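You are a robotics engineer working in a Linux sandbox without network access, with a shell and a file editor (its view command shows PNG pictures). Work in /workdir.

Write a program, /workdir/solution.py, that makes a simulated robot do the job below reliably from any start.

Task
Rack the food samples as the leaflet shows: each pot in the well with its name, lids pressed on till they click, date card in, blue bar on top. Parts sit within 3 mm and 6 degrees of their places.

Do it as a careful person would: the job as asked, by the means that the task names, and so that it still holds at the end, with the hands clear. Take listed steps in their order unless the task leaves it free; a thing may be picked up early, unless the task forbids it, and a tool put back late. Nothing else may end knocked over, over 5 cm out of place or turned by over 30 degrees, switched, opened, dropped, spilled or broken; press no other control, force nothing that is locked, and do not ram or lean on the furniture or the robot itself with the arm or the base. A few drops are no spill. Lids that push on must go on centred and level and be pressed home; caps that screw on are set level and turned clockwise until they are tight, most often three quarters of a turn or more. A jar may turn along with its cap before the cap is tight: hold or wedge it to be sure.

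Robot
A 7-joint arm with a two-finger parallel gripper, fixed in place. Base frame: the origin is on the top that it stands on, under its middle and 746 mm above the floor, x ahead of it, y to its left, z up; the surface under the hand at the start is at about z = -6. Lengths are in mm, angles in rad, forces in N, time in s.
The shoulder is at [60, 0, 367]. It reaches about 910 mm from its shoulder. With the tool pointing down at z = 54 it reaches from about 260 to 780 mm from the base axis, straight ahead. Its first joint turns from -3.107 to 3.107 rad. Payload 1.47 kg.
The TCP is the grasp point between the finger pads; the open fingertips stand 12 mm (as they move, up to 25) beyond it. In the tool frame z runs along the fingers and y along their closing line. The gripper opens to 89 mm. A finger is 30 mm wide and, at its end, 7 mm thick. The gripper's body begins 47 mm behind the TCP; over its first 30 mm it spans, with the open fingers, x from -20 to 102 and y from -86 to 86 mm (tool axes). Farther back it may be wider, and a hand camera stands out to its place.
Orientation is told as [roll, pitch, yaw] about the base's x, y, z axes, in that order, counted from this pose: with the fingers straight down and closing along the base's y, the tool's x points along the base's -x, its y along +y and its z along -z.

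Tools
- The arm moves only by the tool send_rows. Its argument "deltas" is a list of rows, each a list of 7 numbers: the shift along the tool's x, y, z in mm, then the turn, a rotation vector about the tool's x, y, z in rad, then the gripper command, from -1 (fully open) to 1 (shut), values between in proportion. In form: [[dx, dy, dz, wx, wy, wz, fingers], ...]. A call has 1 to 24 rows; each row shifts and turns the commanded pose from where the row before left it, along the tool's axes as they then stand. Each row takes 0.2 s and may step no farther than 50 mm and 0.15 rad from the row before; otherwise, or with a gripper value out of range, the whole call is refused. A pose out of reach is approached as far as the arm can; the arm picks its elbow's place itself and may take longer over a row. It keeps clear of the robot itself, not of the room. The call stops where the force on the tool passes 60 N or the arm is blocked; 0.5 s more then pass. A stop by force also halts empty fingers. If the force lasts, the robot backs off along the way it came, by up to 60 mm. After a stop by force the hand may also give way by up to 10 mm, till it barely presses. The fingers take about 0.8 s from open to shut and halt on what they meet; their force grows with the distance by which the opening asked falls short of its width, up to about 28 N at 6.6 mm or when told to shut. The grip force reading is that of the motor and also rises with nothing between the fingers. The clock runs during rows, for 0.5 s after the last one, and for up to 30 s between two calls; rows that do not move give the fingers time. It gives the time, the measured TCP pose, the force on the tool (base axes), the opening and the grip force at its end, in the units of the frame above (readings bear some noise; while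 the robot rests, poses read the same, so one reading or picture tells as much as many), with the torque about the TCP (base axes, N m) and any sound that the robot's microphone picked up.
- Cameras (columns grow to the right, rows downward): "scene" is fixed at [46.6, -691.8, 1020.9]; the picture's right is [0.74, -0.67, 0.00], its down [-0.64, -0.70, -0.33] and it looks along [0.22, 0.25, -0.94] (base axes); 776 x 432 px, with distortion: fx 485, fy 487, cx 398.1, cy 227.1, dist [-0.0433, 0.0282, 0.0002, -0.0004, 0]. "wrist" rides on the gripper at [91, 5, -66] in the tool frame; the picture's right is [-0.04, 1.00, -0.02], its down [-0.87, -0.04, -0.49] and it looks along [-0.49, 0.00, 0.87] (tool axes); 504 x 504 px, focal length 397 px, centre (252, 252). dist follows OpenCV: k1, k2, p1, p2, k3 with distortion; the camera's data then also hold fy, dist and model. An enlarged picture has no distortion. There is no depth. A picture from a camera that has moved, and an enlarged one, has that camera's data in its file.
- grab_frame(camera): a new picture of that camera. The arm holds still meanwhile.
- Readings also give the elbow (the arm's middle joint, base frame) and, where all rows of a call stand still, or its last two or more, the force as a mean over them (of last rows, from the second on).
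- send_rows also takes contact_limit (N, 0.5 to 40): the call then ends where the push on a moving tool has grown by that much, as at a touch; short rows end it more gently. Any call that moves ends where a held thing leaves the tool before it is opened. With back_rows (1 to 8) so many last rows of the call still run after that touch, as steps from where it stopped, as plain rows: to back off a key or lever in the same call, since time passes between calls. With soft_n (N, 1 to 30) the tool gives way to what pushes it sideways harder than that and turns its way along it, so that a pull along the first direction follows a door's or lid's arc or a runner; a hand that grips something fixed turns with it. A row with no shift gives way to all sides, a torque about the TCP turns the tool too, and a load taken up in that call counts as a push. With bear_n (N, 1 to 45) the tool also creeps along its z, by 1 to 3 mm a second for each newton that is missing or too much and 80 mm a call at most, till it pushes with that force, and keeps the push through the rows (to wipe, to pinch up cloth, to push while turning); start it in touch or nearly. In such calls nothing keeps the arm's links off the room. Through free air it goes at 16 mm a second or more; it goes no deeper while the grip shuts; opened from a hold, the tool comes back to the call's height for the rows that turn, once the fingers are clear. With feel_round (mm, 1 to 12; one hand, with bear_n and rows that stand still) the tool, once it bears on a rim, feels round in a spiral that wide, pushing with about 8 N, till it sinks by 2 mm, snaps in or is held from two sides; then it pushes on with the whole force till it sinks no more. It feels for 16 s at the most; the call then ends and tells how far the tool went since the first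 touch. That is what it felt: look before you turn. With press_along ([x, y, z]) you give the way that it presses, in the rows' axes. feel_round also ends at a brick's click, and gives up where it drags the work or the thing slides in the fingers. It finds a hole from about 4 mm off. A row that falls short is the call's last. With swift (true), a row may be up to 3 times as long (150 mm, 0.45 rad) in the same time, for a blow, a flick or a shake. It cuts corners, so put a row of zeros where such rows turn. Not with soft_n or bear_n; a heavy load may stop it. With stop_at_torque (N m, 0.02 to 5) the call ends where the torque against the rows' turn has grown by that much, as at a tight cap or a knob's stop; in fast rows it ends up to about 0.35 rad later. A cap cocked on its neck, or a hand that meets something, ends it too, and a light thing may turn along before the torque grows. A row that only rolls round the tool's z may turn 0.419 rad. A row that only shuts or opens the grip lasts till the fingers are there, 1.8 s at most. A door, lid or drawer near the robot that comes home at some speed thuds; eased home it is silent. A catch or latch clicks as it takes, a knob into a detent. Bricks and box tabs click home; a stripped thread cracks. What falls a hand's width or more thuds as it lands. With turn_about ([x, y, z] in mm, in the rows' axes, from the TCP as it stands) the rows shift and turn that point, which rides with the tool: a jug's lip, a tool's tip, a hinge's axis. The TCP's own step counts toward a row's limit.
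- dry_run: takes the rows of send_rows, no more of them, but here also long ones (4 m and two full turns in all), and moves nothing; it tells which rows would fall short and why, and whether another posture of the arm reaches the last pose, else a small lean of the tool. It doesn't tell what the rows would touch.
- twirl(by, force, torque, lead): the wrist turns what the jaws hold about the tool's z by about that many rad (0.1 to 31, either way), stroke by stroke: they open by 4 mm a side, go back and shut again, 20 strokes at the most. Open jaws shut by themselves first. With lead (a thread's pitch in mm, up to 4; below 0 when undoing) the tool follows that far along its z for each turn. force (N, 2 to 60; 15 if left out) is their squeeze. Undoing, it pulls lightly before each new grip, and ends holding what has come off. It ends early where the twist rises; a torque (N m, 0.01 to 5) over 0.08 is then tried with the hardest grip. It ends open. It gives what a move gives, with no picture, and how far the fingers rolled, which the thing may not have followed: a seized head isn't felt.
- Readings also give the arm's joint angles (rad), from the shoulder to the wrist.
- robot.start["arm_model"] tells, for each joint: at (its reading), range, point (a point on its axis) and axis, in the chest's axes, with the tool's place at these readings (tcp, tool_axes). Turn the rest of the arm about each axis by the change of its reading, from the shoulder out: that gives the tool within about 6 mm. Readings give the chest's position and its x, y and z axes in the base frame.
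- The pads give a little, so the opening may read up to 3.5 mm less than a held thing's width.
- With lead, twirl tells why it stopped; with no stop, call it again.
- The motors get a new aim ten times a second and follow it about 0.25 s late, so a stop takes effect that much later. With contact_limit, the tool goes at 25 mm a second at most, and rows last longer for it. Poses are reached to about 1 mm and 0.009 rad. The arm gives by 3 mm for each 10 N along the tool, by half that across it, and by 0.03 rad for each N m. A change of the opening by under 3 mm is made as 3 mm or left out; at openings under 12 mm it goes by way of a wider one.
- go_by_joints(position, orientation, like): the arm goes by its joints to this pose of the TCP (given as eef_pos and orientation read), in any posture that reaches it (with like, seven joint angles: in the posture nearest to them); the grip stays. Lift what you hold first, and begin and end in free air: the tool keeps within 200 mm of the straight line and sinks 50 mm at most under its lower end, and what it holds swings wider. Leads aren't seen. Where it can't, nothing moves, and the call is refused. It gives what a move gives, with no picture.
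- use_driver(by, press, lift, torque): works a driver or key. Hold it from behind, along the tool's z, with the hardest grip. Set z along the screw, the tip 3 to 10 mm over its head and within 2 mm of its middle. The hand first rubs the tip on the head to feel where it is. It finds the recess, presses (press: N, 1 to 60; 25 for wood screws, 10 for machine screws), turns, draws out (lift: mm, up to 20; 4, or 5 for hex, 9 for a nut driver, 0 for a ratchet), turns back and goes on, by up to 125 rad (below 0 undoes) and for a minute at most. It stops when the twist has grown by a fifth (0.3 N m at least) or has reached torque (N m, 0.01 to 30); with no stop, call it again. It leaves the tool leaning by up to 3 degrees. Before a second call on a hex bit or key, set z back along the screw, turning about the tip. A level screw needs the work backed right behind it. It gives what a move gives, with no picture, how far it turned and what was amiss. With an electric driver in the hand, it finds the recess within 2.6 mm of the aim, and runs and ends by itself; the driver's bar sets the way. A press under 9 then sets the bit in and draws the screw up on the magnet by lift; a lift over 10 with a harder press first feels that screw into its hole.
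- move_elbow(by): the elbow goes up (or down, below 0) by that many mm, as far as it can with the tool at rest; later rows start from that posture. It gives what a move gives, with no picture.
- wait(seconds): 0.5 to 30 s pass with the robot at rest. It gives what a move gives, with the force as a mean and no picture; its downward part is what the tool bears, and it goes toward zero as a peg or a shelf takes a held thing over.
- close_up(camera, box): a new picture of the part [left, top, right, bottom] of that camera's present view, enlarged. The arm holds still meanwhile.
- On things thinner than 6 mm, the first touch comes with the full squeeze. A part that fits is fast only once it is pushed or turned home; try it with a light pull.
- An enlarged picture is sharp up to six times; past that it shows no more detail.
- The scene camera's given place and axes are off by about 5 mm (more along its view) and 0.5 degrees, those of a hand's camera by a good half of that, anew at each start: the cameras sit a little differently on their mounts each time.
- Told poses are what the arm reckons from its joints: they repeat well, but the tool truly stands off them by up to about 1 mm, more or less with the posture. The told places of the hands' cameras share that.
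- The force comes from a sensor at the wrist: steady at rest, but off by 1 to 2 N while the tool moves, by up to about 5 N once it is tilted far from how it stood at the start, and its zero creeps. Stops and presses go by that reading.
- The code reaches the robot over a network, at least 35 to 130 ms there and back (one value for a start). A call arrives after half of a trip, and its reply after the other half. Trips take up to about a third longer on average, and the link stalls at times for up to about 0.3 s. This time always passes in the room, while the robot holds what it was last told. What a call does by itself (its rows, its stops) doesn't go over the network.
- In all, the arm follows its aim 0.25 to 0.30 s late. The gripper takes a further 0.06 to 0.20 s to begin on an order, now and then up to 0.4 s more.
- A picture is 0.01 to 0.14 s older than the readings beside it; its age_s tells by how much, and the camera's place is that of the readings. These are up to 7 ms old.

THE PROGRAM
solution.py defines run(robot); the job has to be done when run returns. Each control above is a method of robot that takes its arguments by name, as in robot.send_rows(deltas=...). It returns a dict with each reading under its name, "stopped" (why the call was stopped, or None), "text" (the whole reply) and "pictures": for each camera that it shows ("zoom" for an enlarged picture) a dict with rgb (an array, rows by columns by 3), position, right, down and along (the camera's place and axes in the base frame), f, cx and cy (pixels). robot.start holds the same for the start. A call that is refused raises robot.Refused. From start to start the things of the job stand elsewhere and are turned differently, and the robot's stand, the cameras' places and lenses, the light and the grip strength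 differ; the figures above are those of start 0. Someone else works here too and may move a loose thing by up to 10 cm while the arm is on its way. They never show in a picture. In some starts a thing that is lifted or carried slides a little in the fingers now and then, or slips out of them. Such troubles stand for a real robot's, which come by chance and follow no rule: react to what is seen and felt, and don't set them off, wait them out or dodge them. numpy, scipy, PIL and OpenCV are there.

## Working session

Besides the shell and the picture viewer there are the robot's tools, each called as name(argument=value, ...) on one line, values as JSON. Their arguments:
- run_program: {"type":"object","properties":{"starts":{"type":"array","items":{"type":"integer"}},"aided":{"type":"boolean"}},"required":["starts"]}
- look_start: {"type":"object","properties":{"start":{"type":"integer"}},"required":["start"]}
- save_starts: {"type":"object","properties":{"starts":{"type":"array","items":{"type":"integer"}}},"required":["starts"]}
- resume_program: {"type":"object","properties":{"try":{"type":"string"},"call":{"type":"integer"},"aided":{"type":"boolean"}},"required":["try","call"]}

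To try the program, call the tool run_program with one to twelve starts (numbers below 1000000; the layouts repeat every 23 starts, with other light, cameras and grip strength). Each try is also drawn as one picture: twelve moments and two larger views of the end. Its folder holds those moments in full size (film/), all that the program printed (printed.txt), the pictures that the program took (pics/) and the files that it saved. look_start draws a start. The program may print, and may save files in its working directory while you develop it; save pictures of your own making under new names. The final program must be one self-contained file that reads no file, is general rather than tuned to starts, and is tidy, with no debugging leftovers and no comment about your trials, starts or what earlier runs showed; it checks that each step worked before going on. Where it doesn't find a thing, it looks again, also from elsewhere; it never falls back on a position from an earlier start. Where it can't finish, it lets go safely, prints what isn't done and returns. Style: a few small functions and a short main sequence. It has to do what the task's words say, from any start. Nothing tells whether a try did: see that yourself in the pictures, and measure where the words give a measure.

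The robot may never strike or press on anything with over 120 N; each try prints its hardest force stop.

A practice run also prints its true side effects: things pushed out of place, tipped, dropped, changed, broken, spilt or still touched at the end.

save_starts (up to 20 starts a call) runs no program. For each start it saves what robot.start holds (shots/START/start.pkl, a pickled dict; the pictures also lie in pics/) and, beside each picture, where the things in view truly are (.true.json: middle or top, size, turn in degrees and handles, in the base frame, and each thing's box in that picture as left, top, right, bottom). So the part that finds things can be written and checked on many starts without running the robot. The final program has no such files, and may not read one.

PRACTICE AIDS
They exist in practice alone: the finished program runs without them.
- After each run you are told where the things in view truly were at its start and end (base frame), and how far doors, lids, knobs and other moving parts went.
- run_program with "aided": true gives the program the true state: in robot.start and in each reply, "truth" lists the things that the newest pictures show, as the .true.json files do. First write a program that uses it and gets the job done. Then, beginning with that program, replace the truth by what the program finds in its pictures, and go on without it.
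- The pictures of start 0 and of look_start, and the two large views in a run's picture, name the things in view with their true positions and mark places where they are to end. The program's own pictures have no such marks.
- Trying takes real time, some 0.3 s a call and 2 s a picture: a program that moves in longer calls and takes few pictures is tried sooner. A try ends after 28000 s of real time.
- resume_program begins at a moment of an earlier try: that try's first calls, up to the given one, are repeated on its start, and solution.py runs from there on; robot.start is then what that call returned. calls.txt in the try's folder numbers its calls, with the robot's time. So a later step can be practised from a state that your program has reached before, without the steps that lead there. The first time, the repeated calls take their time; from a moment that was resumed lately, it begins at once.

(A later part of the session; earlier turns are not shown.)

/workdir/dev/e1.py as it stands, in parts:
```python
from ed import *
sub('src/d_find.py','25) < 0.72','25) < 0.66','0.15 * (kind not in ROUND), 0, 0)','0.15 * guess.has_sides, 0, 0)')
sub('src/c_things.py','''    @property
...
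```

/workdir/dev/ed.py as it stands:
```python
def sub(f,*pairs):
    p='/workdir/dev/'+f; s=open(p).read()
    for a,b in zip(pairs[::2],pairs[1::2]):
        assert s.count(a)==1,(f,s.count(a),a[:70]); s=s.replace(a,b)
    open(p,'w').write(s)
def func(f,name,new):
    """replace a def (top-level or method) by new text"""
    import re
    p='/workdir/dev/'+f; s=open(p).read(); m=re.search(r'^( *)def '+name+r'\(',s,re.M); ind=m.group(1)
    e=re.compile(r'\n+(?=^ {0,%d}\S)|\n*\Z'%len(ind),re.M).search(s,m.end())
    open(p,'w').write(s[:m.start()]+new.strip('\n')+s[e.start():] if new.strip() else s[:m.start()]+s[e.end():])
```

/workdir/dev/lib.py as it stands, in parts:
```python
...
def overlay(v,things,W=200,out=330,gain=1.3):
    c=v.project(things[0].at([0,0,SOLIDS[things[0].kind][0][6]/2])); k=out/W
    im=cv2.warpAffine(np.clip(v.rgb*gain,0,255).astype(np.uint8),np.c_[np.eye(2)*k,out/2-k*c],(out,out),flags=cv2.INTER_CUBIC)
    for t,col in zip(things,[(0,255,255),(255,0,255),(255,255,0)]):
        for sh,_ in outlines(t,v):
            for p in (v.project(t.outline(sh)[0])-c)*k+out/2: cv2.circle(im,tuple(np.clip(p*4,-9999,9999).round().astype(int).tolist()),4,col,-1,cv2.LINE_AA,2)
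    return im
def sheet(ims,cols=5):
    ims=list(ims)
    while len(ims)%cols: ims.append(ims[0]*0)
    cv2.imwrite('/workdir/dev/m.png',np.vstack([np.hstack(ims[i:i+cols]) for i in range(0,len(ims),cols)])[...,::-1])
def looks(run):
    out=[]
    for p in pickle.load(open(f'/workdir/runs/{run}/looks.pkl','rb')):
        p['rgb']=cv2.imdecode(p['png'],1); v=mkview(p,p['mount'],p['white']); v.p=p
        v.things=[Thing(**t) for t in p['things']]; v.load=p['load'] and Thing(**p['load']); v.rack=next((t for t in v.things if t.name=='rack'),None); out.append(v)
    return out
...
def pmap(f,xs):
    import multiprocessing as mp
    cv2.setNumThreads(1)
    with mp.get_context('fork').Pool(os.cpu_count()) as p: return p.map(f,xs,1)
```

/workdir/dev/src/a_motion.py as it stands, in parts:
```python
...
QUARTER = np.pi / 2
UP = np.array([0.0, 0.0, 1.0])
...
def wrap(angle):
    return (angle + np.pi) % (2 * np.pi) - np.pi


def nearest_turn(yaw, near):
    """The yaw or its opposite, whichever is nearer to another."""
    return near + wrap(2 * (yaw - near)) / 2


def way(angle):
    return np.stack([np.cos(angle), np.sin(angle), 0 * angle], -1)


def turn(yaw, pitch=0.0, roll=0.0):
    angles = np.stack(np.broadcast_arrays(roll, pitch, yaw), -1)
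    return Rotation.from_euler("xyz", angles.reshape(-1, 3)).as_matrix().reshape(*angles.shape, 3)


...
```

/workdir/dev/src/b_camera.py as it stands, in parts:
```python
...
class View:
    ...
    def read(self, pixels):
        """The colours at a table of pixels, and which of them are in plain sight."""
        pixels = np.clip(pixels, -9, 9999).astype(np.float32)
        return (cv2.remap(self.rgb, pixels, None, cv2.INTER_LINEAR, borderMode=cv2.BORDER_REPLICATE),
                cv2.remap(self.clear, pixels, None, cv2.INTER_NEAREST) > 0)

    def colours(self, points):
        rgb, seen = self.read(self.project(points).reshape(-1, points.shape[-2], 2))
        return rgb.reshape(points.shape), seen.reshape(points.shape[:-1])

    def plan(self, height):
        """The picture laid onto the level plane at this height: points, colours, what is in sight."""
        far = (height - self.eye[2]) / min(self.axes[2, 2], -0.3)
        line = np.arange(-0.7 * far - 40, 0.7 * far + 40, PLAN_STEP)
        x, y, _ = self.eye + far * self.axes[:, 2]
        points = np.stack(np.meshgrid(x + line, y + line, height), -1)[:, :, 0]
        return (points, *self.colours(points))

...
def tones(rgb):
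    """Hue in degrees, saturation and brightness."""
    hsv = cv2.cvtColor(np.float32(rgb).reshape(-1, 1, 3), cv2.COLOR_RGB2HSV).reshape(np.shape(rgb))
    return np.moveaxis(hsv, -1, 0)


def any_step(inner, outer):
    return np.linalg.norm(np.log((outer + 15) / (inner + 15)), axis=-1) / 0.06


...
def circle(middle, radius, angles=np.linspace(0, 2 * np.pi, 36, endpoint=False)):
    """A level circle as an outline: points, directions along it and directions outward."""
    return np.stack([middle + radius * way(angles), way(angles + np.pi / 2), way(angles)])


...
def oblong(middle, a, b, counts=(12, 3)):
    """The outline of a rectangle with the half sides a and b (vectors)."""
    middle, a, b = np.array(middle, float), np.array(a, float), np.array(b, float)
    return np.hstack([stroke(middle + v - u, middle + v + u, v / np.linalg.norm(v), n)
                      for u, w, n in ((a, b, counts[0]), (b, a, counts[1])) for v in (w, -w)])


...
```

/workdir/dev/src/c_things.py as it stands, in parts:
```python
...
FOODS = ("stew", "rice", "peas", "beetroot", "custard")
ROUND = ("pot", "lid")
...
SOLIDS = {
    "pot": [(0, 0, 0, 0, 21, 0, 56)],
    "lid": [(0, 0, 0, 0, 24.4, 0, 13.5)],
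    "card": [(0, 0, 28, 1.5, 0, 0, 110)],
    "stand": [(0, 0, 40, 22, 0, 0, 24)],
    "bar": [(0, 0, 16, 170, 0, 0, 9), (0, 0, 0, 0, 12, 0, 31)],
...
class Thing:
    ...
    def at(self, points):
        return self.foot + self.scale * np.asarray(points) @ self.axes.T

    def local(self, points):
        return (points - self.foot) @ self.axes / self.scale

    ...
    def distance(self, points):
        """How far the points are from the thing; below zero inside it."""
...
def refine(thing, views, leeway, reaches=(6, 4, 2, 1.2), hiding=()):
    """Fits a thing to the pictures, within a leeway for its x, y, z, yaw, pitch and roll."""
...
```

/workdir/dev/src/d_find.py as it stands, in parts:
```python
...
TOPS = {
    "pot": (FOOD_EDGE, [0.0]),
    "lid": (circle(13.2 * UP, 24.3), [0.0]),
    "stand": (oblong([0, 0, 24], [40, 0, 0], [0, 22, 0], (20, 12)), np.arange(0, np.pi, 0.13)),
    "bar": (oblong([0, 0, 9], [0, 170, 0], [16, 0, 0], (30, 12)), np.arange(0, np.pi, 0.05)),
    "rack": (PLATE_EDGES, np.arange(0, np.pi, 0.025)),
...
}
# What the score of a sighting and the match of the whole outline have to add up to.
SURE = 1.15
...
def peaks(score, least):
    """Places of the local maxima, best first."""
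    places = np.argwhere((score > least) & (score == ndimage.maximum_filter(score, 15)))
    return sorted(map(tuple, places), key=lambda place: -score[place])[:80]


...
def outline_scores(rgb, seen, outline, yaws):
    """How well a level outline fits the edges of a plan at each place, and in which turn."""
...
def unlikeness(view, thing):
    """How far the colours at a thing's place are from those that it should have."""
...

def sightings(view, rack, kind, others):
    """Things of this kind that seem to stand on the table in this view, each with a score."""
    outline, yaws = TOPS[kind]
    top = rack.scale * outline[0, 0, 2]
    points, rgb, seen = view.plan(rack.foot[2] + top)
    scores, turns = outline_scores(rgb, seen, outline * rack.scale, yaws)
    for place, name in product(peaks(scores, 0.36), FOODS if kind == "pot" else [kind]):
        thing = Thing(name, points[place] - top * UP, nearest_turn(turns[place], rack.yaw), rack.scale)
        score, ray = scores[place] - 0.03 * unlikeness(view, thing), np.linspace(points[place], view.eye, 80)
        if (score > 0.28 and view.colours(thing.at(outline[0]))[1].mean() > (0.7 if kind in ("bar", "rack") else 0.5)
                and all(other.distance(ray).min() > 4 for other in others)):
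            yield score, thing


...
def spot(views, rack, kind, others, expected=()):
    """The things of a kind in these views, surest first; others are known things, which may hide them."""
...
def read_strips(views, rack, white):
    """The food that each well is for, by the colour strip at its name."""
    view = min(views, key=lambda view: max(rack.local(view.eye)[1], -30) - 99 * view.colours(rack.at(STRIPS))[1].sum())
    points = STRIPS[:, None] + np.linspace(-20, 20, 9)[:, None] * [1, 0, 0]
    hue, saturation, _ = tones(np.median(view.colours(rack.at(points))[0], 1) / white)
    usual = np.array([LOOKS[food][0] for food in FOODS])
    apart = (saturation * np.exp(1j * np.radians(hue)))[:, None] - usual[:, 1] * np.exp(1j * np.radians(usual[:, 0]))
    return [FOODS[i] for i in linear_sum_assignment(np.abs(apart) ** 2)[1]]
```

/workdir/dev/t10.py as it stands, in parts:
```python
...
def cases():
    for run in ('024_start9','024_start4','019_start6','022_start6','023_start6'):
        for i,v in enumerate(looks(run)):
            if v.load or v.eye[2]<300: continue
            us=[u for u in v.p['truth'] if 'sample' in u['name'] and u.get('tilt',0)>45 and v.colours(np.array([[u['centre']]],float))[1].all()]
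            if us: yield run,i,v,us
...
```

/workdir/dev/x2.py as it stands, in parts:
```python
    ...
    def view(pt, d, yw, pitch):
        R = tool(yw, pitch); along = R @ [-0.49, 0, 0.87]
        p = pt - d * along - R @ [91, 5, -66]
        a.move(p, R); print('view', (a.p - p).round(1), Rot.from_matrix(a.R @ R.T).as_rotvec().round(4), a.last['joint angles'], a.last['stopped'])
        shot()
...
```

```bash
cd /workdir/dev && python3 - <<'E'
exec(open('ed.py').read())
sub('src/d_find.py','# What the score of a sighting','''# The hue and saturation that a round thing shows from the side.
SIDES = {"stew": (24, 0.32), "rice": (80, 0.06), "peas": (103, 0.41), "beetroot": (-18, 0.32), "custard": (50, 0.58),
         "lid": (4, 0.85)}
# What the score of a sighting''')
func('src/d_find.py','sightings','''
def upright_sightings(view, rack, kind):
    """Things of this kind that seem to stand on the table in this view: score, thing and the outline of its top."""
    outline, yaws = TOPS[kind]
    top = rack.scale * outline[0, 0, 2]
    points, rgb, seen = view.plan(rack.foot[2] + top)
    scores, turns = outline_scores(rgb, seen, outline * rack.scale, yaws)
    for place, name in product(peaks(scores, 0.36), FOODS if kind == "pot" else [kind]):
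        thing = Thing(name, points[place] - top * UP, nearest_turn(turns[place], rack.yaw), rack.scale)
        yield scores[place] - 0.03 * unlikeness(view, thing), thing, thing.at(outline[0])


def lying_sightings(view, rack, kind):
    """The same for round things on their sides; the even colour of the food tells a pot's lower end."""
    radius, _, height = np.array(SOLIDS[kind][0][4:]) * [0.96, 1, 1]
    outline = oblong([0, 0, 0], [height / 2, 0, 0], [0, radius, 0], (int(height / 3), 10))
    points, rgb, seen = view.plan(rack.foot[2] + rack.scale * radius)
    scores, turns = outline_scores(rgb, seen, outline * rack.scale, np.arange(0, np.pi, 0.13))
    for place, name, flip in product(peaks(scores, 0.3), FOODS if kind == "pot" else [kind], (0, np.pi)):
        yaw = turns[place] + flip
        thing = Thing(name, points[place] - rack.scale * height / 2 * way(yaw), yaw, rack.scale, QUARTER)
        angles = np.arctan2(*thing.local(view.eye)[1::-1]) + np.linspace(-0.7, 0.7, 9)
        low, high = (np.median(view.colours(thing.at(circle(share * height * UP, radius, angles)[0]))[0], 0)
                     for share in (0.16, 0.34))
        off = np.hypot(abs(tint(*tones(low)[:2]) - tint(*SIDES[name])) / 0.07, any_step(low, high) / 2)
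        yield scores[place] - 0.03 * off ** 2, thing, points[place] + outline[0] @ turn(yaw).T


def sightings(view, rack, kind, others):
    """The likely sightings that are in plain sight and on no known thing, each with its score."""
    for sighter in (upright_sightings, lying_sightings)[:1 + (kind in ROUND)]:
        for score, thing, top in sighter(view, rack, kind):
            if (score > 0.28 and view.colours(top)[1].mean() > (0.7 if kind in ("bar", "rack") else 0.5)
                    and all(other.distance(np.linspace(top.mean(0), view.eye, 80)).min() > 4 for other in others)):
                yield score, thing
''')
sub('src/d_find.py','''    apart = (saturation * np.exp(1j * np.radians(hue)))[:, None] - usual[:, 1] * np.exp(1j * np.radians(usual[:, 0]))
''','''    apart = tint(hue, saturation)[:, None] - tint(*usual.T[:2])
''')
sub('src/b_camera.py','def any_step(','''def tint(hue, saturation):
    """A colour as a point of the colour wheel."""
    return saturation * np.exp(1j * np.radians(hue))


def any_step(''')
E
cat > t11.py <<'E'
exec(open('/workdir/dev/t10.py').read().split("if __name__")[0])
SURE=0
def one(c):
    run,i,v,us=C[c]; out=[]
    fixed=[t for t in v.things if t.kind in('robot','rack','leaflet')]
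    F=spot([v],v.rack,'pot',fixed)
    for u in us:
        t=min(F,key=lambda t:np.linalg.norm(t.at([0,0,28])-u['centre']),default=None)
        d=t and np.linalg.norm(t.at([0,0,28])-u['centre'])
        out.append(f"{u['name'][:4]} {run[1:3]}/{i} "+(f"{'' if t.name in u['name'] else t.name.upper()}{'' if t.pitch else 'UP'} d{d:.0f} y{t.yaw%6.283:.1f} {t.score[0]}+{t.score[1]}" if t and d<40 else 'none'))
    return out
C=list(cases()); R=sorted(sum(pmap(one,range(len(C))),[])); print(' | '.join(R))
E
time python3 t11.py
```

```text
beet 19/100  d16 y4.4 0.52+0.88 | beet 19/101  d2 y1.4 0.62+0.91 | beet 19/108  d2 y1.3 0.29+0.88 | beet 19/109  d2 y1.4 0.55+0.88 | beet 19/29  d2 y1.4 0.56+0.96 | beet 19/31  d2 y1.4 0.54+0.97 | beet 19/33  d2 y1.4 0.56+0.97 | beet 19/36  d2 y1.4 0.56+0.99 | beet 19/54  d15 y4.4 0.49+0.83 | beet 19/55  d2 y1.4 0.6+0.89 | beet 19/62  d2 y1.3 0.41+0.87 | beet 19/63  d2 y1.4 0.6+0.88 | beet 19/70 none | beet 19/71  d2 y1.4 0.63+0.86 | beet 19/78  d2 y1.3 0.47+0.91 | beet 19/79  d2 y1.4 0.61+0.88 | beet 19/92  d15 y4.4 0.44+0.83 | beet 19/93  d2 y1.4 0.62+0.92 | beet 22/27  d2 y4.5 0.66+0.8 | beet 22/29  d13 y4.5 0.46+0.92 | beet 22/30  d3 y4.5 0.35+0.95 | beet 22/31 STEW d7 y4.4 0.52+0.79 | beet 22/37  d2 y4.4 0.57+0.83 | beet 24/16  d2 y4.5 0.73+0.86 | beet 24/17  d2 y2.9 0.3+1.0 | beet 24/18  d5 y4.4 0.53+0.9 | beet 24/20  d2 y4.5 0.8+0.93 | beet 24/26  d13 y2.8 0.47+0.87 | beet 24/26  d15 y1.2 0.66+0.88 | beet 24/27  d3 y4.5 0.77+0.92 | beet 24/27  d4 y6.0 0.6+0.96 | beet 24/28  d4 y4.4 0.74+0.75 | beet 24/35 none | cust 23/32  d2 y4.4 0.55+0.87 | cust 23/34  d3 y4.5 0.52+0.82 | cust 23/35  d2 y4.4 0.51+0.87 | cust 24/17  d1 y2.7 0.37+0.96 | cust 24/20  d1 y0.5 0.53+1.0 | cust 24/23  d1 y2.6 0.65+0.94 | cust 24/26  d1 y2.6 0.38+0.96 | cust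 24/27  d1 y0.5 0.82+0.99 | cust 24/27  d13 y1.0 0.51+0.88 | cust 24/28  d2 y0.5 0.86+1.0 | cust 24/28  d2 y2.6 0.69+0.95 | cust 24/29  d32 y2.4 0.41+0.84 | cust 24/34  d3 y0.5 0.55+0.79 | peas 24/18  d2 y1.6 0.81+0.99 | peas 24/19  d1 y1.1 0.73+0.82 | peas 24/21  d1 y1.0 0.51+0.95 | peas 24/26  d5 y1.1 0.66+0.87 | peas 24/27  d2 y1.6 0.75+0.89 | peas 24/28  d3 y1.6 0.78+0.89 | peas 24/30  d1 y1.0 0.53+0.91 | peas 24/31  d3 y1.2 0.74+0.71 | peas 24/34  d3 y4.7 0.3+1.0 | rice 24/14  d1 y5.5 0.82+0.92 | rice 24/21  d2 y5.3 0.8+0.95 | rice 24/22  d1 y5.5 0.72+0.94 | rice 24/25  d1 y5.5 0.74+0.93 | rice 24/26  d1 y5.5 0.77+0.96 | rice 24/26  d2 y5.3 0.36+0.99 | rice 24/30  d2 y5.4 0.53+0.98 | rice 24/31  d2 y5.2 0.71+0.93 | rice 24/31  d2 y5.5 0.76+0.92 | rice 24/32  d1 y5.5 0.69+0.97 | rice 24/37  d8 y5.7 0.4+0.71 | stew 24/23  d1 y2.1 0.58+0.86 | stew 24/25  d2 y3.7 0.8+0.86 | stew 24/26  d12 y5.3 0.47+0.85 | stew 24/26  d2 y3.7 0.76+0.82 | stew 24/27  d4 y3.7 0.57+0.78 | stew 24/27 CUSTARD d16 y2.3 0.58+0.74 | stew 24/28  d1 y2.1 0.57+0.93 | stew 24/29  d1 y2.1 0.57+0.99 | stew 24/31  d1 y3.7 0.49+0.95 | stew 24/32  d2 y3.8 0.71+0.91
real	0m47.095s
user	1m28.863s
sys	0m1.087s
```

```bash
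cd /workdir/dev; cat > t12.py <<'E'
exec(open('/workdir/dev/lib.py').read())
Ls=looks('024_start9'); ims=[]
for i,v in enumerate(Ls):
    if i<32 or v.load or v.eye[2]>260: continue
    for t in v.things:
        if t.kind=='pot' and t.pitch and np.linalg.norm(t.foot[:2]-v.p['at'][:2])<90:
            fixed=[o for o in v.things if o is not t and o.kind in('robot','rack','leaflet','pot')]
            u=next(u for u in v.p['truth'] if t.name in u['name']); out=[]
            right=refine(t,[v],(8,8,0,.15,0,0),(10,6,3,1.5))[0]
            wrong=[Thing(t.name,right.at([0,0,z]),right.yaw+np.pi,t.scale,t.pitch) for z in (40,56)]
            for ex in ([],[t],wrong[:1],wrong[1:]):
                F=[f for f in spot([v],v.rack,'pot',fixed,ex) if f.name==t.name][:1]
                out+=[f"d{np.linalg.norm(f.at([0,0,28])-u['centre']):.0f} dy{wrap(f.yaw-t.yaw):.1f} p{f.pitch:.0f} {f.score}" for f in F] or ['none']
            print(i,t.name,t.local(v.eye).round(),' | '.join(out)); ims.append(overlay(v,[right],300,300))
sheet(ims)
E
python3 t12.py
```

```text
32 stew [-160.    8.  147.] none | d0 dy0.1 p2 (0.73, 0.56) | d14 dy-3.1 p2 (0.73, 0.43) | d1 dy3.1 p2 (0.73, 0.57)
33 custard [-177. -158.   -6.] none | d2 dy0.0 p2 (0.73, 0.91) | d16 dy-3.1 p2 (0.73, 0.65) | d1 dy-3.1 p2 (0.73, 0.8)
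33 beetroot [-178.  153.  -61.] none | d1 dy-0.0 p2 (0.73, 0.78) | d14 dy-3.1 p2 (0.73, 0.48) | d3 dy-3.1 p2 (0.73, 0.74)
36 rice [-160.    9.  146.] none | d1 dy-0.0 p2 (0.73, 0.74) | d16 dy-3.1 p2 (0.73, 0.53) | d4 dy-3.1 p2 (0.73, 0.51)
40 peas [-159.    8.  147.] none | d1 dy-0.1 p2 (0.73, 0.74) | none | d2 dy3.1 p2 (0.73, 0.67)
44 beetroot [-160.    8.  146.] none | d1 dy-0.0 p2 (0.73, 0.68) | d13 dy-3.1 p2 (0.73, 0.44) | d2 dy-3.1 p2 (0.73, 0.61)
48 custard [-159.    7.  147.] d16 dy3.1 p2 (0.56, 0.59) | d1 dy0.0 p2 (0.73, 0.83) | d16 dy3.1 p2 (0.73, 0.62) | d2 dy-3.1 p2 (0.73, 0.51)
```

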